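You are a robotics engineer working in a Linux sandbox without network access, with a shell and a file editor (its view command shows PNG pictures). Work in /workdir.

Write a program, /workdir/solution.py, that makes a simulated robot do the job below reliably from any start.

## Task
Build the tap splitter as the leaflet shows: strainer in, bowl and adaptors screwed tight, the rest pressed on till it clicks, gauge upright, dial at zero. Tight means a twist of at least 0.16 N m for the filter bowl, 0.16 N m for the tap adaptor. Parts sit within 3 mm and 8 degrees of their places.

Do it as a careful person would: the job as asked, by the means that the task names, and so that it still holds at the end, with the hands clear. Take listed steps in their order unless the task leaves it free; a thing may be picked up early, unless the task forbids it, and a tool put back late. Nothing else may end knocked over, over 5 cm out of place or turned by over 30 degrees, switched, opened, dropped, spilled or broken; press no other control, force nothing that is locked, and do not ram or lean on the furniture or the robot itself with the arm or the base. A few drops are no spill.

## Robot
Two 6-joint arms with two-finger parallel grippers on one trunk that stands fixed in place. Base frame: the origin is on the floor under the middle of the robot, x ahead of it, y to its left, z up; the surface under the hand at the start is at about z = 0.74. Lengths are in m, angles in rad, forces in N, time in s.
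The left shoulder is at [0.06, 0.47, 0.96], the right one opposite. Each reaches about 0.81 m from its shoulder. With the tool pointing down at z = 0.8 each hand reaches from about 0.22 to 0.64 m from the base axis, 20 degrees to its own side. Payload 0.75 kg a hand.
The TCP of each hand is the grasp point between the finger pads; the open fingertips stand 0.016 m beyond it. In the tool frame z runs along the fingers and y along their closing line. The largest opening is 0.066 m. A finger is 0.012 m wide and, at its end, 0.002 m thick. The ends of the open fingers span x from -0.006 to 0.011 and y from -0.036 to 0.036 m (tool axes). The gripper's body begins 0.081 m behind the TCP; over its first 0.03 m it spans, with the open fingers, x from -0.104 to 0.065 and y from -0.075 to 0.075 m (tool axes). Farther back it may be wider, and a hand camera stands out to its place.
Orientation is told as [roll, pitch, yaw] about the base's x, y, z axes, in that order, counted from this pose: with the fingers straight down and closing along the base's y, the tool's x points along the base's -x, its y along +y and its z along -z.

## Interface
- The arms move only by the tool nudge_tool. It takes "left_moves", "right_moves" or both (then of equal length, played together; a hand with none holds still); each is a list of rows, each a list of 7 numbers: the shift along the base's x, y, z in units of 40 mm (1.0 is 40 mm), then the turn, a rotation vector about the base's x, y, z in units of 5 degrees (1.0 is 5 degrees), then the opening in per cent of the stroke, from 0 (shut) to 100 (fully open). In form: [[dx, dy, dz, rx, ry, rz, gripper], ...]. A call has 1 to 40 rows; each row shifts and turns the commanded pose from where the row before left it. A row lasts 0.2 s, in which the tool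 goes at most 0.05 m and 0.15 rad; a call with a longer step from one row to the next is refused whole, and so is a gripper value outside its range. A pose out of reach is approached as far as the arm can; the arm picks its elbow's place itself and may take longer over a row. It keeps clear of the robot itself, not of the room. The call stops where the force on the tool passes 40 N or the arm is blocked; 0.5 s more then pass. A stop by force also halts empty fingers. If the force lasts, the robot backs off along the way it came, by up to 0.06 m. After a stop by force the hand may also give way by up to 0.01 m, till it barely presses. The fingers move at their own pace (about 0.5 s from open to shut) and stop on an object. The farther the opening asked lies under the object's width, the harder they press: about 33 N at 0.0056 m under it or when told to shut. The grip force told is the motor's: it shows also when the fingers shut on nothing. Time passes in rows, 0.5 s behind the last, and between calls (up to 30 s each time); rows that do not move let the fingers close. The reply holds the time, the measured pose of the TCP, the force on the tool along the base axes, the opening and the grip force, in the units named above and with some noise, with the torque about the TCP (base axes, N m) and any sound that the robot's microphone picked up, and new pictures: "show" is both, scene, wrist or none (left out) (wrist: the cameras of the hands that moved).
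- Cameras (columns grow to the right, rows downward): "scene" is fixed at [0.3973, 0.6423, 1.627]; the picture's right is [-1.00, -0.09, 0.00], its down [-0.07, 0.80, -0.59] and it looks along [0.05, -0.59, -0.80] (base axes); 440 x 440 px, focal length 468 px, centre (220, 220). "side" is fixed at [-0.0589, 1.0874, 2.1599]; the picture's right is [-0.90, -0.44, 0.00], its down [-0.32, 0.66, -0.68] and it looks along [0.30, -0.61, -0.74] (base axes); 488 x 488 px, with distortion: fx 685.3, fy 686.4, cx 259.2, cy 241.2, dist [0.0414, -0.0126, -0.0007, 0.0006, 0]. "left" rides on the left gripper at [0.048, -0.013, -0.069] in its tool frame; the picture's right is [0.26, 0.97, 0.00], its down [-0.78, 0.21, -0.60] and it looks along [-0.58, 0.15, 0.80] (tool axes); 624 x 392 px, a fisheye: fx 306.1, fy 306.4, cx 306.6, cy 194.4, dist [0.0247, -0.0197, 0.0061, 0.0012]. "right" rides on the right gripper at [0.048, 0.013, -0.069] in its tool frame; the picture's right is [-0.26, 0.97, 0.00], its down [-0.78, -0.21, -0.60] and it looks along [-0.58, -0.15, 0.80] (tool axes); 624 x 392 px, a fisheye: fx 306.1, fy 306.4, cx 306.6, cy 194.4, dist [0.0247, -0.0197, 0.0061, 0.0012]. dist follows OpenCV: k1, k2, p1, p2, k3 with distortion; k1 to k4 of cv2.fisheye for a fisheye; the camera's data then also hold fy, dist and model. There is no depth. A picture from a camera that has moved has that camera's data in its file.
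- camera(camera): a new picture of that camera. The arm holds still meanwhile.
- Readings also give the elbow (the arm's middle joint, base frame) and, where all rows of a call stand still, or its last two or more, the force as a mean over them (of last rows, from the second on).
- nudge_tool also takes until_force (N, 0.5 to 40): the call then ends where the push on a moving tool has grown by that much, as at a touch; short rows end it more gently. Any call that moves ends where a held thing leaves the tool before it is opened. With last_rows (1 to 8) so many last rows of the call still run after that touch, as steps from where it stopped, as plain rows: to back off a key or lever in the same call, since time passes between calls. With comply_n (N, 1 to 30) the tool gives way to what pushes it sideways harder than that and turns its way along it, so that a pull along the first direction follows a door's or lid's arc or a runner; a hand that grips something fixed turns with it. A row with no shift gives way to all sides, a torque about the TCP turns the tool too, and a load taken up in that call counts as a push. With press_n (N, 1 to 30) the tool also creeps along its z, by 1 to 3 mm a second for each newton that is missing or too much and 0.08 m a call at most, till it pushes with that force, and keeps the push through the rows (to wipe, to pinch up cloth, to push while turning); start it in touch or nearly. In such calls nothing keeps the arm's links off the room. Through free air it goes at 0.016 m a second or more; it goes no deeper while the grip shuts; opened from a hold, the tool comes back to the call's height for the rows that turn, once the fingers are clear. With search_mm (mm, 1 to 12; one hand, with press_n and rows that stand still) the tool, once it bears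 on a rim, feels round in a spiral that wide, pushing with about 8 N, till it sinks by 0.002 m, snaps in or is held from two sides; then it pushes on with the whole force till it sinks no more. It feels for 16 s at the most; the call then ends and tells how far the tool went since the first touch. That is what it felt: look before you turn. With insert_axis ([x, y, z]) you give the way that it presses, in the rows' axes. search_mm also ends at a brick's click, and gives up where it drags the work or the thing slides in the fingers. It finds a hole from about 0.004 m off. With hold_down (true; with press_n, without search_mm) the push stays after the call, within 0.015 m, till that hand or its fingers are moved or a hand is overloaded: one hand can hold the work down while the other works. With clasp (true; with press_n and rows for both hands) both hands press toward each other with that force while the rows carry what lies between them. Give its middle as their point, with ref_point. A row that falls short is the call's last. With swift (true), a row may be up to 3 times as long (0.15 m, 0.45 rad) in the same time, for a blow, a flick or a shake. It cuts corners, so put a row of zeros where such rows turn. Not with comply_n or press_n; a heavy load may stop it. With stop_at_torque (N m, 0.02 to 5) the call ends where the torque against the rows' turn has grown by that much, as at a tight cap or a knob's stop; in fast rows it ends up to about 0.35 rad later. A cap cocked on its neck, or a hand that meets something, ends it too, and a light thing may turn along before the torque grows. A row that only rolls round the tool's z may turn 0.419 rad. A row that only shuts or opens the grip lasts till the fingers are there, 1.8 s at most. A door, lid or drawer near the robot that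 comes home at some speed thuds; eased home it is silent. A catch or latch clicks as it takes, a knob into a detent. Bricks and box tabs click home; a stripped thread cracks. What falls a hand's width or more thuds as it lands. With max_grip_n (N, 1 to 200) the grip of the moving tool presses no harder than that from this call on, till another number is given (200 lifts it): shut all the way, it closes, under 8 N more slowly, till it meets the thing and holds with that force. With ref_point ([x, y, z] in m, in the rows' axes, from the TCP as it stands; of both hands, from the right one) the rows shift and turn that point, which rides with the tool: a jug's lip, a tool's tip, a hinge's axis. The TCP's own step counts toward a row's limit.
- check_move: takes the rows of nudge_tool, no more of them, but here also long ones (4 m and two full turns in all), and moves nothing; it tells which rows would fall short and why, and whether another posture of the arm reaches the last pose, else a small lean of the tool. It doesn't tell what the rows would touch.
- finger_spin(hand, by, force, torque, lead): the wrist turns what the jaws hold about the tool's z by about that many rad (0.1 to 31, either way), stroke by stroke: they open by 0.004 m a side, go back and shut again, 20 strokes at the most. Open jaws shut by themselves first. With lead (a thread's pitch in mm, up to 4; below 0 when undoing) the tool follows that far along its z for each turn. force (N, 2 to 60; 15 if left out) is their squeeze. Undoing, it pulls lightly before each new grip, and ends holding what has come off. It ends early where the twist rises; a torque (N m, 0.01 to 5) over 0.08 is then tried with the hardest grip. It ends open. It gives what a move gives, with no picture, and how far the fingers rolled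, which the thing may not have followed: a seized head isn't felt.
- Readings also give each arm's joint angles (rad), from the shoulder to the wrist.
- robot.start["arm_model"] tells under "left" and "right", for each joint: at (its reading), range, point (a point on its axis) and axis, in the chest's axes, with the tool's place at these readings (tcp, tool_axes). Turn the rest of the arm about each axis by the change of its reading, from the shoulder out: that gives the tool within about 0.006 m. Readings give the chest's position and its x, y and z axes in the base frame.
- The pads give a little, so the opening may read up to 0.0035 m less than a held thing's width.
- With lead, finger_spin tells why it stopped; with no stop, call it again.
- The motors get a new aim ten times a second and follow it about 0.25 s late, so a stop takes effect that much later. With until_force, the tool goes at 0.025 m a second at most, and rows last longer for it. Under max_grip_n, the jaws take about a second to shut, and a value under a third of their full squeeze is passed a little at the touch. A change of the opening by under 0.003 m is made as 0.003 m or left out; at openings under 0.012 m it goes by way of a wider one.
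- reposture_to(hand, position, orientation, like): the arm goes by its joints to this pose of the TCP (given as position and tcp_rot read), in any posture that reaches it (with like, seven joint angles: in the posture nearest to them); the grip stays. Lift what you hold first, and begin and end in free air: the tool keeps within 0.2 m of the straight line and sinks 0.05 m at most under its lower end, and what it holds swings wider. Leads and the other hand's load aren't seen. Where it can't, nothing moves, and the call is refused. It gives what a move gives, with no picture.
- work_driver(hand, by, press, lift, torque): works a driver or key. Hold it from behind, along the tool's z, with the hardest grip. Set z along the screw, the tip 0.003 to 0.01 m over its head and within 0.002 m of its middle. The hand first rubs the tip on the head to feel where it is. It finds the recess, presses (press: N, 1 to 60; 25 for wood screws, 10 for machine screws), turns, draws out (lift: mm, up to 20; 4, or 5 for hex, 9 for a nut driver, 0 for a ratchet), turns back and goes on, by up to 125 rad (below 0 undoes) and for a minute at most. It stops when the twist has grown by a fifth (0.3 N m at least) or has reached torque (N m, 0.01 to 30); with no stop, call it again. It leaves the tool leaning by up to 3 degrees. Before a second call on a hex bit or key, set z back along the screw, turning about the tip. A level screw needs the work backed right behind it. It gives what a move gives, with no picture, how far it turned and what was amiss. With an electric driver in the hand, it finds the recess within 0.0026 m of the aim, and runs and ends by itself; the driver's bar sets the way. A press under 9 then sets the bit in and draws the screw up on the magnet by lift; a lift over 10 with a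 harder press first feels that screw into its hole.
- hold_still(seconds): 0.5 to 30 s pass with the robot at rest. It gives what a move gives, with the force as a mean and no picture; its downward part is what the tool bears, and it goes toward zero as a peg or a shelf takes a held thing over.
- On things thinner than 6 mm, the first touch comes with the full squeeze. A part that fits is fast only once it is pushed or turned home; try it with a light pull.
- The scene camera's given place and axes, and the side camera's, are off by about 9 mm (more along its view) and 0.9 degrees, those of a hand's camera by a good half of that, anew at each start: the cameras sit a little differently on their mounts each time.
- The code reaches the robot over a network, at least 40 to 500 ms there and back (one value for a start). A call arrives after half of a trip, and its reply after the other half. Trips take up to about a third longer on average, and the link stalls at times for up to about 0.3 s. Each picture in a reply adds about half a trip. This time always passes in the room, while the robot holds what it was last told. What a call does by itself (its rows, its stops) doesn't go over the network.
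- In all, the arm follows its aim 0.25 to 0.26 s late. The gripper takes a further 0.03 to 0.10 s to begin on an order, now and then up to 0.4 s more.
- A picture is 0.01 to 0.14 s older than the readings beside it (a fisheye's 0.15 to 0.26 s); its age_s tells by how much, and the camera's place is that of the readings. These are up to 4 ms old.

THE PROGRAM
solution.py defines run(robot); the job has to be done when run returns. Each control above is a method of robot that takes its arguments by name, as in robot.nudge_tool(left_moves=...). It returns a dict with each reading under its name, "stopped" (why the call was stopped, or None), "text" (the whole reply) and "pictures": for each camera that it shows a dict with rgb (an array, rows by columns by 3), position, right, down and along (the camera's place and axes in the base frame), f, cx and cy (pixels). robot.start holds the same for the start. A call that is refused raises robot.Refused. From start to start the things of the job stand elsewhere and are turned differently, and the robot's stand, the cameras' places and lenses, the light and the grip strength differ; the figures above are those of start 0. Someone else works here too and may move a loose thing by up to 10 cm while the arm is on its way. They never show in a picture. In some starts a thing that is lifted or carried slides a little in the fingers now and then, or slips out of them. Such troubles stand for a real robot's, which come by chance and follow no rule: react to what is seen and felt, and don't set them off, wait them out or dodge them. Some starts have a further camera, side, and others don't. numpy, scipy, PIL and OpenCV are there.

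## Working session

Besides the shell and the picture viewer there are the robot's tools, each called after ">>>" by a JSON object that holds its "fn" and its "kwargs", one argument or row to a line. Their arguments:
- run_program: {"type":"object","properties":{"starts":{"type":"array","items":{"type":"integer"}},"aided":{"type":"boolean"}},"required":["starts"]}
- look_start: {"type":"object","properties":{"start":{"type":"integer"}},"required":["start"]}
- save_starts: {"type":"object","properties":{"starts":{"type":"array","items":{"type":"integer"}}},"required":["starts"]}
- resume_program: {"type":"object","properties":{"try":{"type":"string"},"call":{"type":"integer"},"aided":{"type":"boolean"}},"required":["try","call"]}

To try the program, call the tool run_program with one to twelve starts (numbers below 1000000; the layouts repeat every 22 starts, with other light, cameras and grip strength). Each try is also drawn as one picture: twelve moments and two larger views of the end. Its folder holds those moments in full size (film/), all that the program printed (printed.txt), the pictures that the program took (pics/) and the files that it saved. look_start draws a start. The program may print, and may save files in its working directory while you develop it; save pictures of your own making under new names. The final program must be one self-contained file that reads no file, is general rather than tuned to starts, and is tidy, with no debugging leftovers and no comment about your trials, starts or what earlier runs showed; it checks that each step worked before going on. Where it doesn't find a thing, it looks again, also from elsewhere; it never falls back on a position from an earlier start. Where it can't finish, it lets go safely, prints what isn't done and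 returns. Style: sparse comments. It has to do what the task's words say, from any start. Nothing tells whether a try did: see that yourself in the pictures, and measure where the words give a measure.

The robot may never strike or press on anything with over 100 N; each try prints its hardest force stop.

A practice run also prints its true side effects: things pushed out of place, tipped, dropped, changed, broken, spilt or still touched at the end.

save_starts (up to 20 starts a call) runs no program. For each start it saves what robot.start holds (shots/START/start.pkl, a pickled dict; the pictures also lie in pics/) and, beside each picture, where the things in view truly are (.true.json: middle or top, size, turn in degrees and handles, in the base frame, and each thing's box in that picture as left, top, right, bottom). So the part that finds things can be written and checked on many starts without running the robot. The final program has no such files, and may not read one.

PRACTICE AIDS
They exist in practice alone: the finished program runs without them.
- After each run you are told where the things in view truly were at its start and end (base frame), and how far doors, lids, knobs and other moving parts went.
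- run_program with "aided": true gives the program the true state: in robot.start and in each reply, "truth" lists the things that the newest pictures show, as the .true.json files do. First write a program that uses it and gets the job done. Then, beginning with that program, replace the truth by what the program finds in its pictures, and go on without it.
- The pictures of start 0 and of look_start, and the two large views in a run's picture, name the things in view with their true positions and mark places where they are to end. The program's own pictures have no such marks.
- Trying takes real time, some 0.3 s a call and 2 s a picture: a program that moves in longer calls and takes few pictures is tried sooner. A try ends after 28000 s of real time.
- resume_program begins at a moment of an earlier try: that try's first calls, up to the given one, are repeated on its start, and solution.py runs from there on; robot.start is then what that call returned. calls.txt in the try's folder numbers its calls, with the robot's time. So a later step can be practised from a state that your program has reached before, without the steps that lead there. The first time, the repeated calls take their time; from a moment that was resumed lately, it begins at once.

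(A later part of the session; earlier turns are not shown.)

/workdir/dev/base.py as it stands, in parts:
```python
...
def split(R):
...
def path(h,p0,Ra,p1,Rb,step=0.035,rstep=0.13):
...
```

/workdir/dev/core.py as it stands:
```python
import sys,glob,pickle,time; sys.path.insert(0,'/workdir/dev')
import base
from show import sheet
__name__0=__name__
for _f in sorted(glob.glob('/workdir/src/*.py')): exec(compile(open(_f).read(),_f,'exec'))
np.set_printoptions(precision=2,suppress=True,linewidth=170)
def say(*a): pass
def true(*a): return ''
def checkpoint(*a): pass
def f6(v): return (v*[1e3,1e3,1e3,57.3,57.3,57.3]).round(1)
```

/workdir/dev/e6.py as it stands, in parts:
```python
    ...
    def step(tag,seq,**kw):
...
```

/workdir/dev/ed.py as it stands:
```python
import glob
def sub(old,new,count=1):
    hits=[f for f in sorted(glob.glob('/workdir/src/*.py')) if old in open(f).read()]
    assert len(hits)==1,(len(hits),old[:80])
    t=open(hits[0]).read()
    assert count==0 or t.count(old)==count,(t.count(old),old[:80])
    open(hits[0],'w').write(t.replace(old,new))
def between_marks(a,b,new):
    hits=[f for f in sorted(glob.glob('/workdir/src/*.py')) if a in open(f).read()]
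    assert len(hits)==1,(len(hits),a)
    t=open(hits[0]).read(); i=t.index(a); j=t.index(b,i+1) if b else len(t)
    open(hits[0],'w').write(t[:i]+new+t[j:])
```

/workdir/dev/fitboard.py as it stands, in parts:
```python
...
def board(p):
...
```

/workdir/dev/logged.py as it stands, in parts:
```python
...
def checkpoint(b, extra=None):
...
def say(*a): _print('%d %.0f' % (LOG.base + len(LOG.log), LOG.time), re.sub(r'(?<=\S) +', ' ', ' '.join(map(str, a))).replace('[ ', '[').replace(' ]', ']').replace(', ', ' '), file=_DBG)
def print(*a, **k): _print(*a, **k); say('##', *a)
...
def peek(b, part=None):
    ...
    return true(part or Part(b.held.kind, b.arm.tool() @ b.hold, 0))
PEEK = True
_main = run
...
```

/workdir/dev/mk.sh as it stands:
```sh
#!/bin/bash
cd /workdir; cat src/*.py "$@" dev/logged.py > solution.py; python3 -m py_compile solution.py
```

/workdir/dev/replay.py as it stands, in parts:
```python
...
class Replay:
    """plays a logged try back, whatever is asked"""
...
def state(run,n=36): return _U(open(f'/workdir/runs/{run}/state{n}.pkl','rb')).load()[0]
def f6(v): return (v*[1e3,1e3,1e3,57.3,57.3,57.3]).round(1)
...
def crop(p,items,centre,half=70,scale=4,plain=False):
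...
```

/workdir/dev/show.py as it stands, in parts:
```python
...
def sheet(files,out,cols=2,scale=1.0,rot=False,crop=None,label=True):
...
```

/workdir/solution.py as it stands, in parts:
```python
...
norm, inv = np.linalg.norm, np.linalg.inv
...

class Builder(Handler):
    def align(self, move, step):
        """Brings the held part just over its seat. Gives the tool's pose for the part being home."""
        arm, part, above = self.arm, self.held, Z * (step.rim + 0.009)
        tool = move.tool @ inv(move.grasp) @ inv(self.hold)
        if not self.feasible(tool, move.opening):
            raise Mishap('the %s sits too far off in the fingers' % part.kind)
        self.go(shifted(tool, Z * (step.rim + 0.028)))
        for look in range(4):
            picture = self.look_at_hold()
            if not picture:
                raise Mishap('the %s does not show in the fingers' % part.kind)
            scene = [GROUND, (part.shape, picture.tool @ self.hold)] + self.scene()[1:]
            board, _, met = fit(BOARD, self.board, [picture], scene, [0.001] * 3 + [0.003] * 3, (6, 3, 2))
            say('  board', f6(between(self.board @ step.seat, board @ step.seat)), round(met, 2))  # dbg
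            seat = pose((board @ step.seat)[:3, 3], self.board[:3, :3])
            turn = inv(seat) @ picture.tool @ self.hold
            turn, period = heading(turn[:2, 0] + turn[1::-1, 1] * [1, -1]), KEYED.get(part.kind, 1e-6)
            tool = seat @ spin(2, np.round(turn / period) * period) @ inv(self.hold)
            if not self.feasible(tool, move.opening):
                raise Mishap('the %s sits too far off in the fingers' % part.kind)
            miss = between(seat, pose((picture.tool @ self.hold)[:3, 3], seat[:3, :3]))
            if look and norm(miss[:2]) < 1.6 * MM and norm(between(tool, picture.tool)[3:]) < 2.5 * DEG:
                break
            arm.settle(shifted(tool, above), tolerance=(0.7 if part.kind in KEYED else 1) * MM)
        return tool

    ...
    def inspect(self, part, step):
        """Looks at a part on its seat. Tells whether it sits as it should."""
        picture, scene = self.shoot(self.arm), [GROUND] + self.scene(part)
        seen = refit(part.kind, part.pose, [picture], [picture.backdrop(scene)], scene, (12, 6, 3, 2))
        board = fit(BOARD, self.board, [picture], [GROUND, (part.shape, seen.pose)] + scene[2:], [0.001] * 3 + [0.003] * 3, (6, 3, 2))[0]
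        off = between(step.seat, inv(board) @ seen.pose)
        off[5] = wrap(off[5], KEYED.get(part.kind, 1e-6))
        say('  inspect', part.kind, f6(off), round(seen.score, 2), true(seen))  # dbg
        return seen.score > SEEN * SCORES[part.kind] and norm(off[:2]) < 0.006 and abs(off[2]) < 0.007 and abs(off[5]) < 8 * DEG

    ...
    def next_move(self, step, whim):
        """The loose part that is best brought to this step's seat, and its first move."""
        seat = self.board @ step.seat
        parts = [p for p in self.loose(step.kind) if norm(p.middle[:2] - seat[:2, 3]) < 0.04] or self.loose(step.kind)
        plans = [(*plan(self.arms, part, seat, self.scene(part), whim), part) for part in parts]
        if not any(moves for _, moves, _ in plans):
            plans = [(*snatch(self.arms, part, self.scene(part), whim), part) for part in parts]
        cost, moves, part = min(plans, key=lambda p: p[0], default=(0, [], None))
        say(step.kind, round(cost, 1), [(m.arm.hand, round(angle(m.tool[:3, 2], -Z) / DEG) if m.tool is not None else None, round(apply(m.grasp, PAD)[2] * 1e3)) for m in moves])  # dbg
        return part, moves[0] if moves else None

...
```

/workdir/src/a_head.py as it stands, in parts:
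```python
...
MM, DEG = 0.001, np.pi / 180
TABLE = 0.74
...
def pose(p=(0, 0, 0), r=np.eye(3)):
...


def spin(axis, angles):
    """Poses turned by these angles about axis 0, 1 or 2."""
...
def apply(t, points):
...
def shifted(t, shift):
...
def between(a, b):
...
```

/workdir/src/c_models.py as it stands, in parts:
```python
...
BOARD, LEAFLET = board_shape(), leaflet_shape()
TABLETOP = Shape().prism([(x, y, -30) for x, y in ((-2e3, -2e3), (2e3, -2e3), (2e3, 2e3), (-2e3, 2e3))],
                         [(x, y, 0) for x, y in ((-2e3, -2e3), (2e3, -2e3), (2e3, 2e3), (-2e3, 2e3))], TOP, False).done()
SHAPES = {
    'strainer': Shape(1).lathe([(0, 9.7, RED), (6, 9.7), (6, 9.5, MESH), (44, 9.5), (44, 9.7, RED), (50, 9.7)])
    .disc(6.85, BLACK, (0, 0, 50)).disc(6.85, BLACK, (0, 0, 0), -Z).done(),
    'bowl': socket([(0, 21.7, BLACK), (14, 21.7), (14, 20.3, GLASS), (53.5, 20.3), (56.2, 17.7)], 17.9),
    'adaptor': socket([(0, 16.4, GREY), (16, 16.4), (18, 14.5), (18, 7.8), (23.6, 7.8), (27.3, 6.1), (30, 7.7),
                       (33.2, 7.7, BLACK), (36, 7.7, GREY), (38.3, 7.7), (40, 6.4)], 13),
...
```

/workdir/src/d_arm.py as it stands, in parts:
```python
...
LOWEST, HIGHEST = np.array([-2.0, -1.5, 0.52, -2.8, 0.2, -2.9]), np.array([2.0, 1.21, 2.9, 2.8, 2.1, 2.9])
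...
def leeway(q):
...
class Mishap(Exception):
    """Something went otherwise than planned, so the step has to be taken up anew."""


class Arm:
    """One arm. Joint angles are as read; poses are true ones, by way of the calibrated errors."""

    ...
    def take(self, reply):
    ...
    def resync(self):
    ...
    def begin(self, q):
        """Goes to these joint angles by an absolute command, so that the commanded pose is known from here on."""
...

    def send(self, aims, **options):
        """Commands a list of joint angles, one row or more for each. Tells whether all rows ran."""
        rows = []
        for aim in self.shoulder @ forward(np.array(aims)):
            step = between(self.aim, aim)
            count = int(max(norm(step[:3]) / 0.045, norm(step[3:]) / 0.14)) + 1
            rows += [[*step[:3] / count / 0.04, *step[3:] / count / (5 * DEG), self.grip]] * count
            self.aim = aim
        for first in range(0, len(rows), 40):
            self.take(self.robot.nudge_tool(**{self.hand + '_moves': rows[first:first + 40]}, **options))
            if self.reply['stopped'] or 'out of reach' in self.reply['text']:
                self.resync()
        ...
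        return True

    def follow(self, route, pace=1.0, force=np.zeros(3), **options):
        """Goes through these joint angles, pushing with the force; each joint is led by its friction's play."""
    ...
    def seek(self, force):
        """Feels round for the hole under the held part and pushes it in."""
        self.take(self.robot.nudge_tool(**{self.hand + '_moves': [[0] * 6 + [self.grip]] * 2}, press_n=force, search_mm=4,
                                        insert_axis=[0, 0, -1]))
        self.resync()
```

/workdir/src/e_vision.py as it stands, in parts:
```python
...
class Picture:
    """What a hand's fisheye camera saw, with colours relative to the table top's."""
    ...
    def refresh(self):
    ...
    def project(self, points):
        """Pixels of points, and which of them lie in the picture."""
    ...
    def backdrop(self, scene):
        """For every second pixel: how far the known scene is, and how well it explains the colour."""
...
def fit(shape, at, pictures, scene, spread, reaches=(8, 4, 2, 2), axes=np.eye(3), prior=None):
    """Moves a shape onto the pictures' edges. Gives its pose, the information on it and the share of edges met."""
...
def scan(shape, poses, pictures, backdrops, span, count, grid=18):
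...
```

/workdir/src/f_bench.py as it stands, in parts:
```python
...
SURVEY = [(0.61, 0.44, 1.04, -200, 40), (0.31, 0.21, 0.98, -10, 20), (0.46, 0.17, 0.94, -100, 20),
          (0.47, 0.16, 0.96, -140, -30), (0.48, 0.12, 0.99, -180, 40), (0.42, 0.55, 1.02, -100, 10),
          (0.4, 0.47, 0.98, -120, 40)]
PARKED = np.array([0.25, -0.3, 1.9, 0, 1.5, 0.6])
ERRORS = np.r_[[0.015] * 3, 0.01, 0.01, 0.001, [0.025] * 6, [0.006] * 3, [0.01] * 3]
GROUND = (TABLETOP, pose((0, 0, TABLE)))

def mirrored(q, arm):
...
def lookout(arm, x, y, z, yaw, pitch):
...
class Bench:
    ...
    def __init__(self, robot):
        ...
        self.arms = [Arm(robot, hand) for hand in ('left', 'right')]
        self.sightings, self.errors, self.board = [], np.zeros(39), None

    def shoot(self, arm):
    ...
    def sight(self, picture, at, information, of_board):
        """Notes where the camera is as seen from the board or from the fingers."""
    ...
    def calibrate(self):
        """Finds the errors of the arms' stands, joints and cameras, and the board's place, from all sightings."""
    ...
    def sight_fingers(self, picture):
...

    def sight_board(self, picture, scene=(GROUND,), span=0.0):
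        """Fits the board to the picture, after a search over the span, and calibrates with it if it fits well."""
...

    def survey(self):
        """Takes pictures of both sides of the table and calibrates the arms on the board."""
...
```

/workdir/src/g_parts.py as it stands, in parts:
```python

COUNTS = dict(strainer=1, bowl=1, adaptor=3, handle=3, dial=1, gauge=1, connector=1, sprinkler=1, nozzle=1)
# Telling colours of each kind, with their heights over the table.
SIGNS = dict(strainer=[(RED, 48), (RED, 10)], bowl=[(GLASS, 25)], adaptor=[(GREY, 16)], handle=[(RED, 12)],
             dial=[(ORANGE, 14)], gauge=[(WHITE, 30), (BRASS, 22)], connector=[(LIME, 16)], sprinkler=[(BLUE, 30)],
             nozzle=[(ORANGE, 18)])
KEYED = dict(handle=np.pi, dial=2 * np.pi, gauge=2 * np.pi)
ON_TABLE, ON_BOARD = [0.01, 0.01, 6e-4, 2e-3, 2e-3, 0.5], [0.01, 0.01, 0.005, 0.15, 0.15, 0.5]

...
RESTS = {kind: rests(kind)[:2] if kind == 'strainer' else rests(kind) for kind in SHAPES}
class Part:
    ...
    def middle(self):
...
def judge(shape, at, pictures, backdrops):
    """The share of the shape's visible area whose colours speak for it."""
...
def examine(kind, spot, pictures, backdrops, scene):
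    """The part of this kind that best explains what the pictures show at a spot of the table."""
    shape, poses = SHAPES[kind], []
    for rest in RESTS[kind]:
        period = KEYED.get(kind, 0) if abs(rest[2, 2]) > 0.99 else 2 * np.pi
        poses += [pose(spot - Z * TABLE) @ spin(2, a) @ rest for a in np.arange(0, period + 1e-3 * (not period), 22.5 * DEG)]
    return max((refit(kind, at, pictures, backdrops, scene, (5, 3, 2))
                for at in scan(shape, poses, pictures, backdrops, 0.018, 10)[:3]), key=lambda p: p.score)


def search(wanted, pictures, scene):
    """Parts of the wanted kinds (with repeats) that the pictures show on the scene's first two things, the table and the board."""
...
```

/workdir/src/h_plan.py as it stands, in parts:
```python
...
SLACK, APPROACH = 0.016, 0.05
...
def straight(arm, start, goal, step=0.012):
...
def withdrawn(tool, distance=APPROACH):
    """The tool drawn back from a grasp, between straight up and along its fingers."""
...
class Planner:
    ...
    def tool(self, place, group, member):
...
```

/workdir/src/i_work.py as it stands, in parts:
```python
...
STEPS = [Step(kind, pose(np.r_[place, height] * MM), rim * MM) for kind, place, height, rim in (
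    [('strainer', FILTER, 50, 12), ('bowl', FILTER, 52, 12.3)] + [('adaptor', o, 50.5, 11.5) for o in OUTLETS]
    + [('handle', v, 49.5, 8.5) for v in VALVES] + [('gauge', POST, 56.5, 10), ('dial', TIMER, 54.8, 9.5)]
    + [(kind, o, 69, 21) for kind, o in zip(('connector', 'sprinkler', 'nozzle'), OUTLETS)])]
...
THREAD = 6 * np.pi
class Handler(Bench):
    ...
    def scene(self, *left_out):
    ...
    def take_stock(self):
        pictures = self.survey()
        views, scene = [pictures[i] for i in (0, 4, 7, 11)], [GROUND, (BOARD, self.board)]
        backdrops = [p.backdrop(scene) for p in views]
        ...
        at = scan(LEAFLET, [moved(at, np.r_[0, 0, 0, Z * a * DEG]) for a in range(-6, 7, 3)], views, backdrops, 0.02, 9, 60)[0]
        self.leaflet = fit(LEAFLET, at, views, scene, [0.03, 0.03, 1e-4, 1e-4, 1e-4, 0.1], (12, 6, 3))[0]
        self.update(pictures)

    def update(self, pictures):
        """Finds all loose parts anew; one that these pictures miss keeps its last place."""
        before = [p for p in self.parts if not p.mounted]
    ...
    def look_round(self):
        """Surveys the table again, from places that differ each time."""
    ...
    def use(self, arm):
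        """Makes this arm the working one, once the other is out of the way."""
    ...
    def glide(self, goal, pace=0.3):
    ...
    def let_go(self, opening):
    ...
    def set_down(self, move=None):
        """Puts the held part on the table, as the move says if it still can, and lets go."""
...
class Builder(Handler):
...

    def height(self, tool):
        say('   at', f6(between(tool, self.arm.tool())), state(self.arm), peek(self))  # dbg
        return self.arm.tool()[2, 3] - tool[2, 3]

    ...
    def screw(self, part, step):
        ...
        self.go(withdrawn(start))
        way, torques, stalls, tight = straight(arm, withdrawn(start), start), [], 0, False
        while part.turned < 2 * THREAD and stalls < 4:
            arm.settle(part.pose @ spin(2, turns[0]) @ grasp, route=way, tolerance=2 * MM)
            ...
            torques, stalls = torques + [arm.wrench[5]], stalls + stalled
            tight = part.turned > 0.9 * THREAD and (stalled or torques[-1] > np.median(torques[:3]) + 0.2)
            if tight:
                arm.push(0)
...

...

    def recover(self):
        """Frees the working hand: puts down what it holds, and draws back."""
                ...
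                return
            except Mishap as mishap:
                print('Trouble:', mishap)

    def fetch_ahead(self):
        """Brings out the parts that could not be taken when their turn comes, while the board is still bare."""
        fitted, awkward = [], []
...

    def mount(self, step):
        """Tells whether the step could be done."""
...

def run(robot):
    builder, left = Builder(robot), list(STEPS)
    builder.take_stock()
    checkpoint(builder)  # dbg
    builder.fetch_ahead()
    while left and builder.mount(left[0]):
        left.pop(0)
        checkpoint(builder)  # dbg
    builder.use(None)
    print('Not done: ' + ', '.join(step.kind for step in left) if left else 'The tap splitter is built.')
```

```bash
cd /workdir; for s in 12 14 19 8 1; do echo == $s; grep "twist\|total\|torque" runs/035_start$s/dbg.txt | grep -B4 "total [0-9]* 0\|total 12" | sed 's/T\[\([-0-9. ]*\) \([0-9.]*\)\]/z\2/; s/d\[[^]]*\]//' | cut -c1-130; done
```

```text
== 12
121 286    twist 142 [0.4 0.7 0.4 0.3 0.1 0.2] F[-23 14 0] Tz0.06 o41.1 z0.823  tilt 0/0 yaw -90/63
128 309    twist 142 [-0.2 -1.1 0.7 -0.1 0. 0.4] F[-14 8 4] Tz0.05 o41.8 z0.822  tilt 0/0 yaw -90/-82
135 332    twist 142 [0. -0.3 -2.1 0. 0.2 0.2] F[-22 12 0] Tz0.02 o42.2 z0.821  tilt 0/0 yaw -90/134
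142 360    twist 142 [-0.4 -1.6 1.3 -0.3 0.1 1.3] F[-19 10 3] Tz0.39 o41.1 z0.82  tilt 0/0 yaw -90/-1
143 361   total 1080 0 True
--
219 553    twist 98 [0.5 0.4 -1.2 -0.1 0.1 0.2] F[-12 -20 2] Tz0.09 o31.4 z0.811  tilt 0/0 yaw 104/-143
224 568    twist 98 [-0. -0. -2.4 -0. -0.3 0.] F[-11 -17 1] Tz0.13 o31.8 z0.811  tilt 0/0 yaw 104/119
230 588    twist 98 [0. 0.4 1.4 -0.2 0.1 0.6] F[-15 -22 7] Tz0.26 o31.4 z0.81  tilt 0/0 yaw 104/19
235 607    twist 98 [-0.8 0.4 -1.2 -0.5 -0.1 1.6] F[-12 -20 4] Tz0.43 o31.8 z0.81  tilt 0/0 yaw 104/3
236 608   total 1155 0 True
== 14
163 414     ! row 9 (left hand): the torque grew by the amount asked
164 414    twist 120 [0.3 -0.5 3.5 -0.4 0.1 3.4] F[9 -3 5] Tz-0.38 o42.1 z0.82  tilt 0/0 yaw 120/139
165 416     ! row 5 (left hand): the torque grew by the amount asked
166 416    twist 120 [0.5 -0.5 3.4 -0.6 0. 1.9] F[8 -3 4] Tz-0.07 o42.1 z0.82  tilt 0/0 yaw 120/138
167 418   total 1282 1 True
--
321 829    twist 113 [-0.5 0.3 -1.6 0.1 0.2 0.2] F[-11 -17 2] Tz0.14 o31.3 z0.812  tilt 0/0 yaw -28/101
326 849    twist 113 [-0.5 0.3 -1.1 -0.1 0.4 -0.2] F[-14 -21 3] Tz0.11 o31.6 z0.811  tilt 0/0 yaw -28/-12
332 873    twist 113 [0.9 0.1 0.1 0. -0.3 -0.3] F[-11 -18 2] Tz0.09 o31.9 z0.811  tilt 0/0 yaw -28/-125
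338 894    twist 113 [-3.6 0.9 -2.4 -0.6 0.5 1.9] F[-14 -20 3] Tz0.54 o31.9 z0.81  tilt 0/0 yaw -28/143
339 895   total 1095 0 True
== 19
164 402    twist 82 [0.3 -1.7 -0.1 0.2 -0.2 0.3] F[-14 8 3] Tz0.16 o42.0 z0.822  tilt 0/0 yaw 90/41
169 417    twist 82 [0. -0.1 1.3 0. -0. 0.2] F[-19 12 5] Tz0.13 o41.5 z0.821  tilt 0/0 yaw 90/-40
174 434    twist 82 [-0.4 0.3 -3.3 0.6 -0.1 0.6] F[-17 11 0] Tz0.16 o41.0 z0.82  tilt 0/0 yaw 90/-124
179 452    twist 82 [0.4 -0.2 0.4 -0.2 1.1 3.3] F[-20 9 2] Tz1.18 o41.1 z0.82  tilt 0/0 yaw 90/-180
180 453   total 1103 0 True
== 8
275 755    twist 112 [0.7 0.3 0.4 -0.2 0.2 0.5] F[-16 -22 7] Tz0.14 o31.4 z0.812  tilt 0/0 yaw -163/-146
280 774    twist 112 [-0.8 0.6 0.8 -0.3 0.2 0.2] F[-17 -24 8] Tz0.13 o31.0 z0.811  tilt 0/0 yaw -163/100
286 798    twist 112 [1.2 0.2 1.2 -0.3 0.1 -0.1] F[-15 -21 8] Tz0.12 o31.4 z0.81  tilt 0/0 yaw -163/-19
293 821    twist 112 [-1.6 0.5 -2.7 -0.5 0.2 2.4] F[-4 -9 4] Tz0.50 o31.7 z0.81  tilt 0/0 yaw -163/-101
294 822   total 1095 0 True
== 1
249 639    twist 120 [1.6 1.9 -2.1 0.3 -0.2 0.2] F[-16 16 2] Tz0.10 o31.0 z0.812  tilt 0/0 yaw -150/-99
254 659    twist 120 [1.2 0.1 2.1 0.2 -0.1 -0.3] F[-18 18 6] Tz0.07 o31.3 z0.811  tilt 0/0 yaw -150/141
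260 680    twist 120 [1.2 1.5 -2.7 0.4 -0.1 0.1] F[-16 14 0] Tz0.13 o31.0 z0.81  tilt 0/0 yaw -150/22
266 708    twist 120 [0. -2. 0.2 0. 0.4 2.3] F[-14 11 0] Tz0.71 o31.6 z0.81  tilt 0/0 yaw -150/-30
267 710   total 1155 0 True
```

```bash
cd /workdir/dev; cat > /tmp/e.py <<'E'
import sys; sys.path.insert(0,'/workdir/dev')
from ed import *
sub("""        way, torques, stalls, tight = straight(arm, withdrawn(start), start), [], 0, False
""","""        way, torques, stalls, tight = straight(arm, withdrawn(start), start), [], 0, False
""")
sub("""            tight = part.turned > 0.9 * THREAD and (stalled or torques[-1] > np.median(torques[:3]) + 0.2)
""","""            slipped = min(torques[-2:]) > np.median(torques[:3]) + 0.2
            tight = part.turned > 0.9 * THREAD and (stalled or slipped)
""")
sub("""            self.take(self.robot.nudge_tool(**{self.hand + '_moves': rows[first:first + 40]}, **options))
""","""            self.nudge(rows[first:first + 40], **options)
""")
sub("""        self.take(self.robot.nudge_tool(**{self.hand + '_moves': [[0] * 6 + [self.grip]] * 2}, press_n=force, search_mm=4,
                                        insert_axis=[0, 0, -1]))
""","""        self.nudge([[0] * 6 + [self.grip]] * 2, press_n=force, search_mm=4, insert_axis=[0, 0, -1])
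""")
sub("""    def send(self, aims, **options):
""","""    def nudge(self, rows, **options):
        try:
            self.take(self.robot.nudge_tool(**{self.hand + '_moves': rows}, **options))
        except self.robot.Refused as refusal:
            self.resync()
            raise Mishap('a move was refused (%s)' % refusal)

    def send(self, aims, **options):
""")
between_marks("    def survey(self):","\n\nCOUNTS =",'''    def board_sightings(self, *arms):
        return sum(of_board for arm, of_board, *_ in self.sightings if arm in arms)

    def calibrate_fingers(self):
        for arm in self.arms:
            self.sight_fingers(Picture(self.robot.start['pictures'][arm.hand], arm))
            arm.begin(mirrored(PARKED, arm))
            arm.grip = 35
            arm.follow([arm.planned] * 4)
            self.sight_fingers(self.shoot(arm))
            arm.grip = 100

    def survey(self):
        """Takes pictures of both sides of the table, from higher up if need be, and calibrates the arms on the board."""
        for change in ((0, 0, 0, 0, 0), (-0.02, 0, 0.04, 15, 0), (-0.04, 0.02, 0.08, -15, -5)):
            pictures = []
            for arm in self.arms:
                for view in np.add(SURVEY, change):
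                    arm.follow([np.clip(lookout(arm, *view), LOWEST, HIGHEST)] * 3)
                    pictures.append(self.shoot(arm))
                arm.follow([mirrored(PARKED, arm)])
            waiting = pictures[1:] + pictures[:1]
            for widest in (0.2, 0.06):
                for picture in list(waiting):
                    span = 0.06 if self.board_sightings(picture.arm) < 4 else 0.02
                    if self.sight_board(picture, span if self.board_sightings(*self.arms) else widest):
                        waiting.remove(picture)
            if min(map(self.board_sightings, self.arms)) >= 3:
                for picture in pictures:
                    picture.refresh()
                return pictures
        raise Mishap('the board is not to be found')
''')
between_marks("    def sight_board(self, picture, scene","    def board_sightings",'''    def sight_board(self, picture, span):
        """Fits the board to the picture, after a search over the span, and calibrates with it if it fits well."""
        picture.refresh()
        at, backdrops = self.board, [picture.backdrop([GROUND])]
        rough = range(-180, 180, 10) if span > 0.1 else range(-6, 7, 3)
        for turns, *grids in ((rough, span, 19, 30), (range(-6, 7, 2), span / 8, 7, 40)):
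            at = scan(BOARD, [at @ spin(2, a * DEG) for a in turns], [picture], backdrops, *grids)[0]
        at, information, met = fit(BOARD, at, [picture], [GROUND], [0.03] * 3 + [0.06] * 3, (16, 10, 6, 3, 2))
        if met > 0.58:
            self.sight(picture, at, information, True)
            self.calibrate()
        return met > 0.58

''')
sub("self.sightings, self.errors, self.board = [], np.zeros(39), None","self.sightings, self.errors, self.board = [], np.r_[np.zeros(36), TABLE_MIDDLE, 0], pose((*TABLE_MIDDLE, TABLE))")
sub("GROUND = (TABLETOP, pose((0, 0, TABLE)))","GROUND, TABLE_MIDDLE = (TABLETOP, pose((0, 0, TABLE))), (0.5, 0)")
sub("""        pictures = self.survey()
""","""        self.calibrate_fingers()
        pictures = self.survey()
""")
sub("""    def height(self, tool):
        say('   at', f6(between(tool, self.arm.tool())), state(self.arm), peek(self))  # dbg
""","""    def height(self, tool):
        say('   at', f6(between(tool, self.arm.tool())), state(self.arm), peek(self))  # dbg
""")
between_marks("def run(robot):",None,'''def run(robot):
    builder, left = Builder(robot), list(STEPS)
    try:
        builder.take_stock()
        checkpoint(builder)  # dbg
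        builder.fetch_ahead()
        while left and builder.mount(left[0]):
            left.pop(0)
            checkpoint(builder)  # dbg
        builder.use(None)
    except TROUBLES as trouble:
        builder.recover(trouble)
    print('Not done: ' + ', '.join(step.kind for step in left) if left else 'The tap splitter is built.')
''')
between_marks("    def recover(self):","    def fetch_ahead",'''    def recover(self, trouble):
        """Frees the working hand: puts down what it holds, and draws back."""
        for _ in range(4):
            print('Trouble:', trouble)
            try:
                if self.arm and self.held:
                    self.glide(shifted(self.arm.tool(), Z * 0.03))
                    self.set_down()
                elif self.arm:
                    self.let_go(max(self.arm.opening + 0.4 * SLACK, 0.026))
                return
            except TROUBLES as further:
                trouble = further

''')
sub("""                except Mishap as mishap:
                    print('Trouble:', mishap)
                    self.recover()
""","""                except TROUBLES as trouble:
                    self.recover(trouble)
""")
sub("""            except Mishap as mishap:
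                print('Trouble:', mishap)
                setbacks += 1
                self.recover()
""","""            except TROUBLES as trouble:
                self.recover(trouble)
                setbacks += 1
""")
sub('''so the step has to be taken up anew."""
''','''so the step has to be taken up anew."""


TROUBLES = (Mishap, ValueError)
''')
E
python3 /tmp/e.py; cd ..; python3 - <<'E'
import sys; sys.path.insert(0,'/workdir/dev')
from replay import *
for a in (Arm(Replay('035_start1'),'left'),):
    for ch in ((0, 0, 0, 0, 0), (-0.02, 0, 0.04, 15, 0), (-0.04, 0.02, 0.08, -15, -5)):
        print([round(float(leeway(lookout(a,*v))),2) for v in np.add(SURVEY,ch)], [round(float(lookout(a,*v)[2]),2) for v in np.add(SURVEY,ch)])
for run in ('035_start1','035_start13'):
    R=Replay(run); b=Builder(R); b.take_stock(); o=state(run,36)
    print(f6(between(b.board,o.board)),[b.board_sightings(a) for a in b.arms],len(b.parts),len(o.parts))
E
python3 - <<'E'
import sys,glob,os; sys.path.insert(0,'/workdir/dev')
from replay import *
for d in sorted(glob.glob('/workdir/runs/03[2-5]_*/state36.pkl')):
    o=state(d.split('/')[-2],36); print(d.split('/')[-2],[o.board_sightings(a) for a in o.arms],len(o.parts),end=' | ')
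E
```

```text
[0.3, 0.46, 0.43, 0.35, 0.74, 0.72, 0.77] [1.46, 1.58, 0.98, 0.87, 1.45, 1.71, 2.13]
[-0.19, 0.43, 0.24, 0.51, 0.74, 0.56, 0.67] [1.48, 1.6, 0.87, 1.1, 1.26, 1.64, 1.99]
[0.54, 0.3, 0.45, 0.03, 0.45, 0.47, 0.78] [1.21, 1.57, 1.18, 0.72, 1.47, 1.57, 2.12]Traceback (most recent call last):
  File "/tmp/e.py", line 27, in <module>
    between_marks("    def survey(self):","\n\nCOUNTS =",'''    def board_sightings(self, *arms):
    ~~~~~~~~~~~~~^^^^^^^^^^^^^^^^^^^^^^^^^^^^^^^^^^^^^^^^^^^^^^^^^^^^^^^^^^^^^^^^^^^^^^^^^^^^^^^^
            return sum(of_board for arm, of_board, *_ in self.sightings if arm in arms)
            ^^^^^^^^^^^^^^^^^^^^^^^^^^^^^^^^^^^^^^^^^^^^^^^^^^^^^^^^^^^^^^^^^^^^^^^^^^^
    ...<29 lines>...
            raise Mishap('the board is not to be found')
            ^^^^^^^^^^^^^^^^^^^^^^^^^^^^^^^^^^^^^^^^^^^^
    ''')
    ^^^^
  File "/workdir/dev/ed.py", line 11, in between_marks
    t=open(hits[0]).read(); i=t.index(a); j=t.index(b,i+1) if b else len(t)
                                            ~~~~~~~^^^^^^^
ValueError: substring not found
Traceback (most recent call last):
  File "<stdin>", line 8, in <module>
AttributeError: 'Builder' object has no attribute 'board_sightings'
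Traceback (most recent call last):
  File "<stdin>", line 4, in <module>
AttributeError: 'Builder' object has no attribute 'board_sightings'
```

```bash
cd /workdir/dev; python3 - <<'E'
t=open('/tmp/e.py').read()
i=t.index('between_marks("    def survey(self):"')
t="import sys; sys.path.insert(0,'/workdir/dev')\nfrom ed import *\n"+t[i:].replace('"\\n\\nCOUNTS ="','None',1).replace('(-0.02, 0, 0.04, 15, 0), (-0.04, 0.02, 0.08, -15, -5)','(-0.02, 0, 0.04, -10, 0), (-0.04, 0.04, 0.07, -15, 0)')
open('/tmp/e2.py','w').write(t)
E
python3 /tmp/e2.py; cd ..; export OMP_NUM_THREADS=1; python3 - <<'E'
import sys,glob; sys.path.insert(0,'/workdir/dev')
from replay import *
for a in (Arm(Replay('035_start1'),'left'),):
    for ch in ((-0.02, 0, 0.04, -10, 0), (-0.04, 0.04, 0.07, -15, 0)):
        print([round(float(leeway(lookout(a,*v))),2) for v in np.add(SURVEY,ch)], [round(float(lookout(a,*v)[2]),2) for v in np.add(SURVEY,ch)])
for run in ('035_start1','035_start13'):
    R=Replay(run); b=Builder(R); b.take_stock(); o=state(run,36)
    print(f6(between(b.board,o.board)),[b.board_sightings(a) for a in b.arms],len(b.parts),len(o.parts))
for d in sorted(glob.glob('/workdir/runs/03[2-5]_*/state36.pkl')):
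    o=state(d.split('/')[-2],36); print(d.split('/')[-2],[o.board_sightings(a) for a in o.arms],len(o.parts),end=' | ')
E
```

```text
[0.51, 0.33, 0.43, 0.18, 0.7, 0.64, 0.73] [1.39, 1.52, 1.06, 0.75, 1.5, 1.69, 2.17]
[0.67, 0.26, 0.48, 0.13, 0.52, 0.57, 0.69] [1.32, 1.61, 1.28, 0.9, 1.65, 1.64, 2.21]
[-0. -0.  0.  0.  0.  0.] [7, 6] 12 12
[-0. -0.  0.  0.  0. -0.] [6, 7] 13 13
032_start3 [7, 6] 13 | 032_start4 [7, 6] 13 | 032_start5 [6, 6] 13 | 032_start7 [7, 6] 13 | 034_start10 [7, 6] 13 | 034_start11 [6, 7] 13 | 034_start13 [6, 7] 13 | 034_start19 [6, 7] 13 | 034_start2 [7, 6] 13 | 034_start9 [6, 6] 13 | 035_start1 [7, 6] 12 | 035_start12 [7, 6] 13 | 035_start13 [6, 7] 13 | 035_start14 [7, 6] 13 | 035_start19 [6, 7] 13 | 035_start6 [6, 6] 13 | 035_start8 [7, 6] 13 | 035_start9 [6, 6] 13 | 
```

```bash
cd /workdir; export OMP_NUM_THREADS=1; python3 - <<'E'
import sys,glob; sys.path.insert(0,'/workdir/dev')
from replay import *
import core
R=Replay('035_start1'); b=Builder(R); b.calibrate_fingers(); ps=b.survey(); b.leaflet=state('035_start1',36).leaflet; b.update(ps)
for c in sorted(core.search.candidates,key=lambda c:-c.score)[:24]: print(c.kind,c.middle,round(c.score,2),c in b.parts)
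c=[c for c in core.search.candidates if c.kind=='connector']; c=max(c,key=lambda c:c.score)
ims=[]
for p in ps:
    if p.project(c.middle[None])[1][0]:
        ims.append(crop(p,[(c.shape,c.pose)],c.middle,half=40,scale=4)); print(round(judge(c.shape,c.pose,[p],[p.backdrop([GROUND]+b.scene(*b.parts))]),2))
sheet(ims,'/workdir/view/v.png',4)
E
grep -h stock runs/03[45]_*/dbg.txt | grep -o "('connector' \[[^]]*\] [0-9.]*)" | awk '{printf "%s ", $NF}'
```

```text
bowl [0.39 0.27 0.76] 0.72 True
gauge [0.51 0.46 0.76] 0.67 True
adaptor [ 0.49 -0.21  0.76] 0.67 True
adaptor [ 0.44 -0.36  0.76] 0.67 True
sprinkler [ 0.32 -0.17  0.76] 0.66 True
adaptor [ 0.56 -0.21  0.76] 0.64 True
handle [0.59 0.39 0.75] 0.63 True
handle [0.72 0.4  0.75] 0.63 True
handle [0.67 0.33 0.75] 0.62 True
dial [0.58 0.28 0.75] 0.61 True
nozzle [ 0.69 -0.38  0.76] 0.55 True
nozzle [ 0.69 -0.38  0.76] 0.54 False
dial [ 0.69 -0.4   0.76] 0.4 False
dial [ 0.69 -0.4   0.76] 0.4 False
adaptor [0.4  0.28 0.76] 0.37 False
strainer [0.4  0.19 0.77] 0.34 True
adaptor [0.34 0.68 0.75] 0.32 False
adaptor [0.41 0.68 0.75] 0.23 False
connector [ 0.6  -0.45  0.75] 0.22 False
bowl [ 0.5  -0.21  0.76] 0.21 False
nozzle [0.58 0.29 0.78] 0.18 False
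bowl [ 0.56 -0.19  0.76] 0.18 False
handle [0.4  0.19 0.75] 0.15 False
sprinkler [ 0.87 -0.74  0.76] 0.15 False
0.16
0.2
0.27
0.25
0.37
0.28
0.0
0.0
0.58) 0.59) 0.55) 0.3) 0.33) 0.33) 0.35) 0.33) 0.35) 0.31) 0.31) 0.29) 0.51) 0.62) 0.55) 0.28) 0.57) 0.57) 0.53) 0.52) 0.53) 0.56) 0.55) 
```

View /workdir/view/v.png

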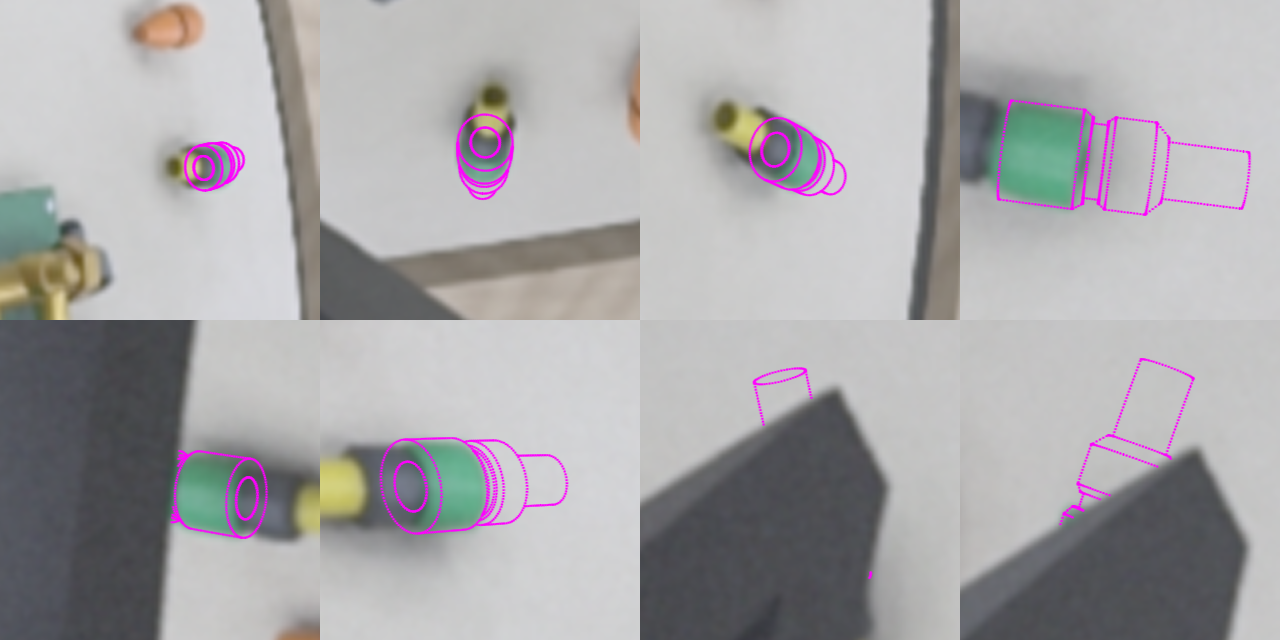

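```bash
cd /workdir; export OMP_NUM_THREADS=1; python3 - <<'E'
import sys; sys.path.insert(0,'/workdir/dev')
from ed import *
sub("""    shape, poses = SHAPES[kind], []
    for rest in RESTS[kind]:
        period = KEYED.get(kind, 0) if abs(rest[2, 2]) > 0.99 else 2 * np.pi
""","""    shape, poses = SHAPES[kind], []
    sign = Z * SIGN_PLACES[kind] * MM if kind in SIGN_PLACES else shape.middle
    for rest in RESTS[kind]:
        rest = shifted(rest, -apply(rest, sign) * [1, 1, 0])
        period = KEYED.get(kind, 0) if abs(rest[2, 2]) > 0.99 else 2 * np.pi
""")
sub("""             nozzle=[(ORANGE, 18)])
""","""             nozzle=[(ORANGE, 18)])
SIGN_PLACES = dict(strainer=3, connector=12)
""")
sub("# Telling colours of each kind, with their heights over the table.","# Telling colours of each kind with their heights over the table, and their places along its axis if off its middle.")
sub("""(12, 6, 3))[0]
        self.update(pictures)
""","""(12, 6, 3))[0]
        self.update(pictures)
        if len(self.parts) < len(STEPS):
            self.look_round()
""")
E
cat > dev/t30.py <<'E'
from replay import *
import core
from multiprocessing import Pool
def one(run):
    R=Replay(run); b=Builder(R); b.calibrate_fingers(); ps=b.survey(); b.leaflet=state(run,36).leaflet; b.update(ps); o=state(run,36)
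    return run+' %d '%len(b.parts)+' '.join('%s %.2f'%(p.kind[:3],p.score) for p in b.parts if p.kind in('connector','strainer','nozzle'))+' was '+' '.join('%s %.2f'%(p.kind[:3],p.score) for p in o.parts if p.kind in('connector','strainer','nozzle'))
if __name__=='__main__':
    for r in Pool(2).imap(one,sys.argv[1:]): print(r,flush=True)
E
cd dev; time python3 t30.py 035_start1 035_start13 035_start6 035_start8 035_start12 034_start11
```

```text
035_start1 13 noz 0.55 con 0.54 str 0.34 was noz 0.55 str 0.34
035_start13 13 noz 0.61 con 0.57 str 0.46 was noz 0.61 con 0.57 str 0.46
035_start6 13 con 0.53 noz 0.42 str 0.41 was con 0.53 noz 0.42 str 0.41
035_start8 13 noz 0.61 con 0.56 str 0.40 was noz 0.61 con 0.56 str 0.40
035_start12 13 noz 0.58 con 0.57 str 0.39 was noz 0.58 con 0.57 str 0.40
034_start11 13 con 0.59 noz 0.56 str 0.34 was con 0.59 noz 0.56 str 0.34
real	1m11.612s
user	2m20.163s
sys	0m0.778s
```

```bash
cd /workdir; cat > dev/final.sh <<'E'
#!/bin/bash
cd /workdir; cat src/*.py | grep -v '# dbg$' | python3 -c "
import sys,re
t=sys.stdin.read(); t=re.sub(r'\n{4,}','\n\n\n',t); print(t.rstrip())" > solution.py; python3 -m py_compile solution.py
E
chmod +x dev/final.sh; dev/final.sh; wc solution.py; grep -n "say(\|true(\|peek\|f6\|checkpoint\|state(" solution.py; python3 -m pyflakes solution.py 2>&1 | head; python3 - <<'E'
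import ast,re,collections
t=open('/workdir/solution.py').read()
names=collections.Counter(re.findall(r'[A-Za-z_]\w*',t))
tree=ast.parse(t)
for n in ast.walk(tree):
    if isinstance(n,(ast.FunctionDef,ast.ClassDef)) and names[n.name]<2: print('unused',n.name)
    if isinstance(n,ast.Name) and isinstance(n.ctx,ast.Store) and names[n.id]<2: print('unused',n.id)
    if isinstance(n,ast.Attribute) and isinstance(n.ctx,ast.Store) and names[n.attr]<2: print('unused',n.attr)
for f in ast.walk(tree):
    if isinstance(f,ast.FunctionDef):
        st={n.id for n in ast.walk(f) if isinstance(n,ast.Name) and isinstance(n.ctx,ast.Store)}|{a.arg for a in f.args.args}
        ld={n.id for n in ast.walk(f) if isinstance(n,ast.Name) and isinstance(n.ctx,ast.Load)}
        if st-ld-{'_','self'}: print(f.name,st-ld-{'_','self'})
print(sorted(collections.Counter(len(l)//10*10 for l in t.split('\n')).items()))
E
```

```text
 1594 10973 85362 solution.py
189:        with np.errstate(divide='ignore', invalid='ignore'):
python3.13: No module named pyflakes
unused NOTHING
align {'met'}
next_move {'cost'}
[(0, 253), (10, 76), (20, 203), (30, 167), (40, 132), (50, 100), (60, 123), (70, 105), (80, 106), (90, 96), (100, 83), (110, 75), (120, 59), (130, 16), (140, 1)]
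```

```bash
cd /workdir; python3 - <<'E'
import sys; sys.path.insert(0,'/workdir/dev')
from ed import *
sub("""            board, _, met = fit(BOARD, self.board, [picture], scene, [0.001] * 3 + [0.003] * 3, (6, 3, 2))
            say('  board', f6(between(self.board @ step.seat, board @ step.seat)), round(met, 2))  # dbg
            seat = pose((board @ step.seat)[:3, 3], self.board[:3, :3])
""","""            seat = pose((self.board_in(picture, part, picture.tool @ self.hold) @ step.seat)[:3, 3], self.board[:3, :3])
            say('  board', f6(between(self.board @ step.seat, seat)))  # dbg
""")
sub("""            scene = [GROUND, (part.shape, picture.tool @ self.hold)] + self.scene()[1:]
""","")
sub("""        board = fit(BOARD, self.board, [picture], [GROUND, (part.shape, seen.pose)] + scene[2:], [0.001] * 3 + [0.003] * 3, (6, 3, 2))[0]
        off = between(step.seat, inv(board) @ seen.pose)
""","""        off = between(step.seat, inv(self.board_in(picture, part, seen.pose)) @ seen.pose)
""")
sub("""class Builder(Handler):
""",'''class Builder(Handler):
    def board_in(self, picture, part, at):
        """The board's pose as a picture shows it, with the part at this pose in front of it."""
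        scene = [GROUND, (part.shape, at)] + self.scene(part)[1:]
        return fit(BOARD, self.board, [picture], scene, [0.001] * 3 + [0.003] * 3, (6, 3, 2))[0]

''')
sub("""        cost, moves, part = min(plans, key=lambda p: p[0], default=(0, [], None))
""","""        _, moves, part = min(plans, key=lambda p: p[0], default=(0, [], None))
        cost = _  # dbg
""")
E
dev/final.sh; awk 'length>125 {print FILENAME": "FNR": "length}' src/*.py | head -0; awk 'length>124 {print FNR": "$0}' solution.py
```

```text
115:                 self.cones.append([*(at + a[0] * axis) * MM, *axis, (b[0] - a[0]) * MM, a[1] * MM, b[1] * MM, colour, edges])
265:     for outline, colour in ([([(73, 19), (195, 19), (195, 74), (73, 74)], GREEN), (sketch, GREEN), (sketch + (-131, 181), GREEN)]
266:                             + [(sketch * 0.9 + (134 * i, 3 + 84 * j), PRINT) for i, j in ((-1, 0), (-1, 1), (0, 1), (1, 1))]):
328:     'sprinkler': socket([(0, 14.9, BLUE), (22.3, 14.9), (25.8, 13), (25.8, 9.9), (33.3, 9.9), (42.3, 23.1), (48.4, 23.1)], 7.9),
421:         self.base, self.offsets, self.mount = moved(self.shoulder, errors[:6]), errors[6:12], moved(self.stated_mount, errors[12:])
445:             self.take(self.robot.reposture_to(hand=self.hand, position=list(aim[:3, 3]), like=self.reply[self.hand + '_joint angles'],
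483:             count = int(8 * max(norm(steps[:, :3], axis=1).max() / 0.04, norm(steps[:, 3:], axis=1).max() / 0.13) / pace) + 1
504:             if norm(miss[:3] - along * way) < tolerance and abs(along) < 0.002 + tolerance and norm(miss[3:]) < 0.01 + 8 * tolerance:
508:         """In touch with something: pushes down with this force, steering for the vertical through the pose line if given."""
510:         excess = (self.wrench - np.r_[Z * force, 0, 0, 0] - np.clip(self.wrench, -borne, borne)) * [0.5, 0.5, 1, 0.5, 0.5, 0.5]
616:         sides = np.where(strong[:, None], (a / (a + b))[:, :-8] * (b / (a + b))[:, 8:], 0.4 * (a[:, :-8] * a[:, 8:]) ** 0.25)
644:         rays = unit(middle - self.eye + steps[:, None, None] * side + steps[:, None] * np.cross(unit(middle - self.eye), side))
701:     return backward(inv(arm.shoulder) @ pose((x, y * arm.side, z), rot(Z * arm.side * yaw * DEG) @ rot(Y * pitch * DEG) @ DOWN))
722:         self.sightings.append((picture.arm, of_board, picture.joints, inv(at) @ picture.pose, np.linalg.cholesky(inv(doubt)).T))
743:         at, information, met = fit(picture.fingers, picture.tool, [picture], [], [0.008] * 3 + [0.015] * 3, (40, 25, 12, 6, 3, 2))
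863:         poses += [pose(spot - Z * TABLE) @ spin(2, a) @ rest for a in np.arange(0, period + 1e-3 * (not period), 22.5 * DEG)]
869:     """Parts of the wanted kinds (with repeats) that the pictures show on the scene's first two things, the table and the board."""
871:     grid = np.stack(np.meshgrid(np.arange(0.18, 0.86, 0.004), np.arange(-0.72, 0.72, 0.004), TABLE, indexing='ij'), -1)[:, :, 0]
874:     grid[..., 2] = ndimage.percentile_filter((sky[2] + rays[:, 2] * cast(scene[:2], sky, rays)[0]).reshape(grid.shape[:2]), 30, 9)
879:             votes, seen = map(np.array, zip(*[p.votes(grid + Z * height * MM, colour, b) for p, b in zip(pictures, backdrops)]))
884:             views = seen[:, max(i - 3, 0):i + 4, max(j - 3, 0):j + 4].mean((1, 2)) ** 2 / [norm(p.eye - grid[i, j]) for p in pictures]
887:                 candidates.append(examine(kind, grid[i, j], [pictures[k] for k in chosen], [backdrops[k] for k in chosen], scene))
899: GRIPS = dict(strainer=[(44, 19.4), (33, 19)], bowl=[(44, 42), (30, 42)], adaptor=[(9, 32.8)], handle=[(12, 17.8), (12, 43.6)],
900:              dial=[(12, 41.8)], gauge=[(22.5, 44.2)], connector=[(37, 27.6), (15, 29.8)], sprinkler=[(45, 46.2), (16, 29.8)],
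948:     own = np.concatenate([fingers, BODY * [1, -arm.side, 1]] + ([] if load is None else [apply(load[1], load[0].corners[::2])]))
1017:         self.costs += min(whim, 4) * (random.random(self.costs.shape[:3]) + random.random((len(self.places), 2, 1)))[..., None] / 2
1029:         return self.places[place] @ np.where(self.standing[place, None, None], self.eased[group, member], self.grasps[group, member])
1084:                 moves.append(Move(self.arms[side], self.grasps[group, first], self.tool(goal, group, last), self.places[goal],
1087:                     place, (side, group) = goal, np.unravel_index((costs[goal] + holding[left - 1]).argmin(), costs.shape[1:])
1103:     more = dict(bowl=[(8, 43.4)], adaptor=[(34, 15.4)], dial=[(14, 41.8)], gauge=[(25, 44.2)], connector=[(7, 29.8), (64, 17)],
1120:             costs = (4 * (skew / 0.5) ** 2 + 3 * turns[:, 2, 1] ** 2 + (1 + turns[:, 2, 2]) ** 2 + np.minimum(strain(q), 6) / 2
1128:             costs = costs[some] + 0.008 / np.maximum(gaps, 1e-3) - 1e3 * np.minimum(gaps - 1e-3, 0) + 50 * (leeway(backs) < 0)
1131:             turns = Rotation.from_rotvec(random.normal(0, spread, (300, 3))).as_matrix() @ np.resize(turns[some][np.argsort(costs)[:8]], (300, 3, 3))
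1169: SCORES = dict(strainer=0.33, bowl=0.45, adaptor=0.5, handle=0.5, dial=0.62, gauge=0.66, connector=0.35, sprinkler=0.62, nozzle=0.35)
1196:         at = scan(LEAFLET, [moved(at, np.r_[0, 0, 0, Z * a * DEG]) for a in range(-6, 7, 3)], views, backdrops, 0.02, 9, 60)[0]
1209:             if len(self.loose(part.kind)) < wanted.count(part.kind) and all(norm(p.middle - part.middle) > 0.03 for p in self.parts):
1310:             fits += [fitted(at, SLID, (12, 6, 3, 2), -0.08) for at in sweep(part.shape, swung, shifts, [picture], backdrops, 30)[:4]]
1456:         """Turns a part that has taken its thread, stroke by stroke, till it stalls or the fingers slip. Tells whether it is tight."""
1487:         good = (leeway(q) > 0) & (clearance(arm, q, roomy(arm.opening), self.scene()) > 0.001) & np.r_[True, abs(np.diff(q[:, 5])) < 1]
1496:         return seen.score > SEEN * SCORES[part.kind] and norm(off[:2]) < 0.006 and abs(off[2]) < 0.007 and abs(off[5]) < 8 * DEG
```

```bash
cd /workdir; sed -i 's/^PEEK = True/PEEK = False/' dev/logged.py; dev/mk.sh
```

```text
(no output)
```

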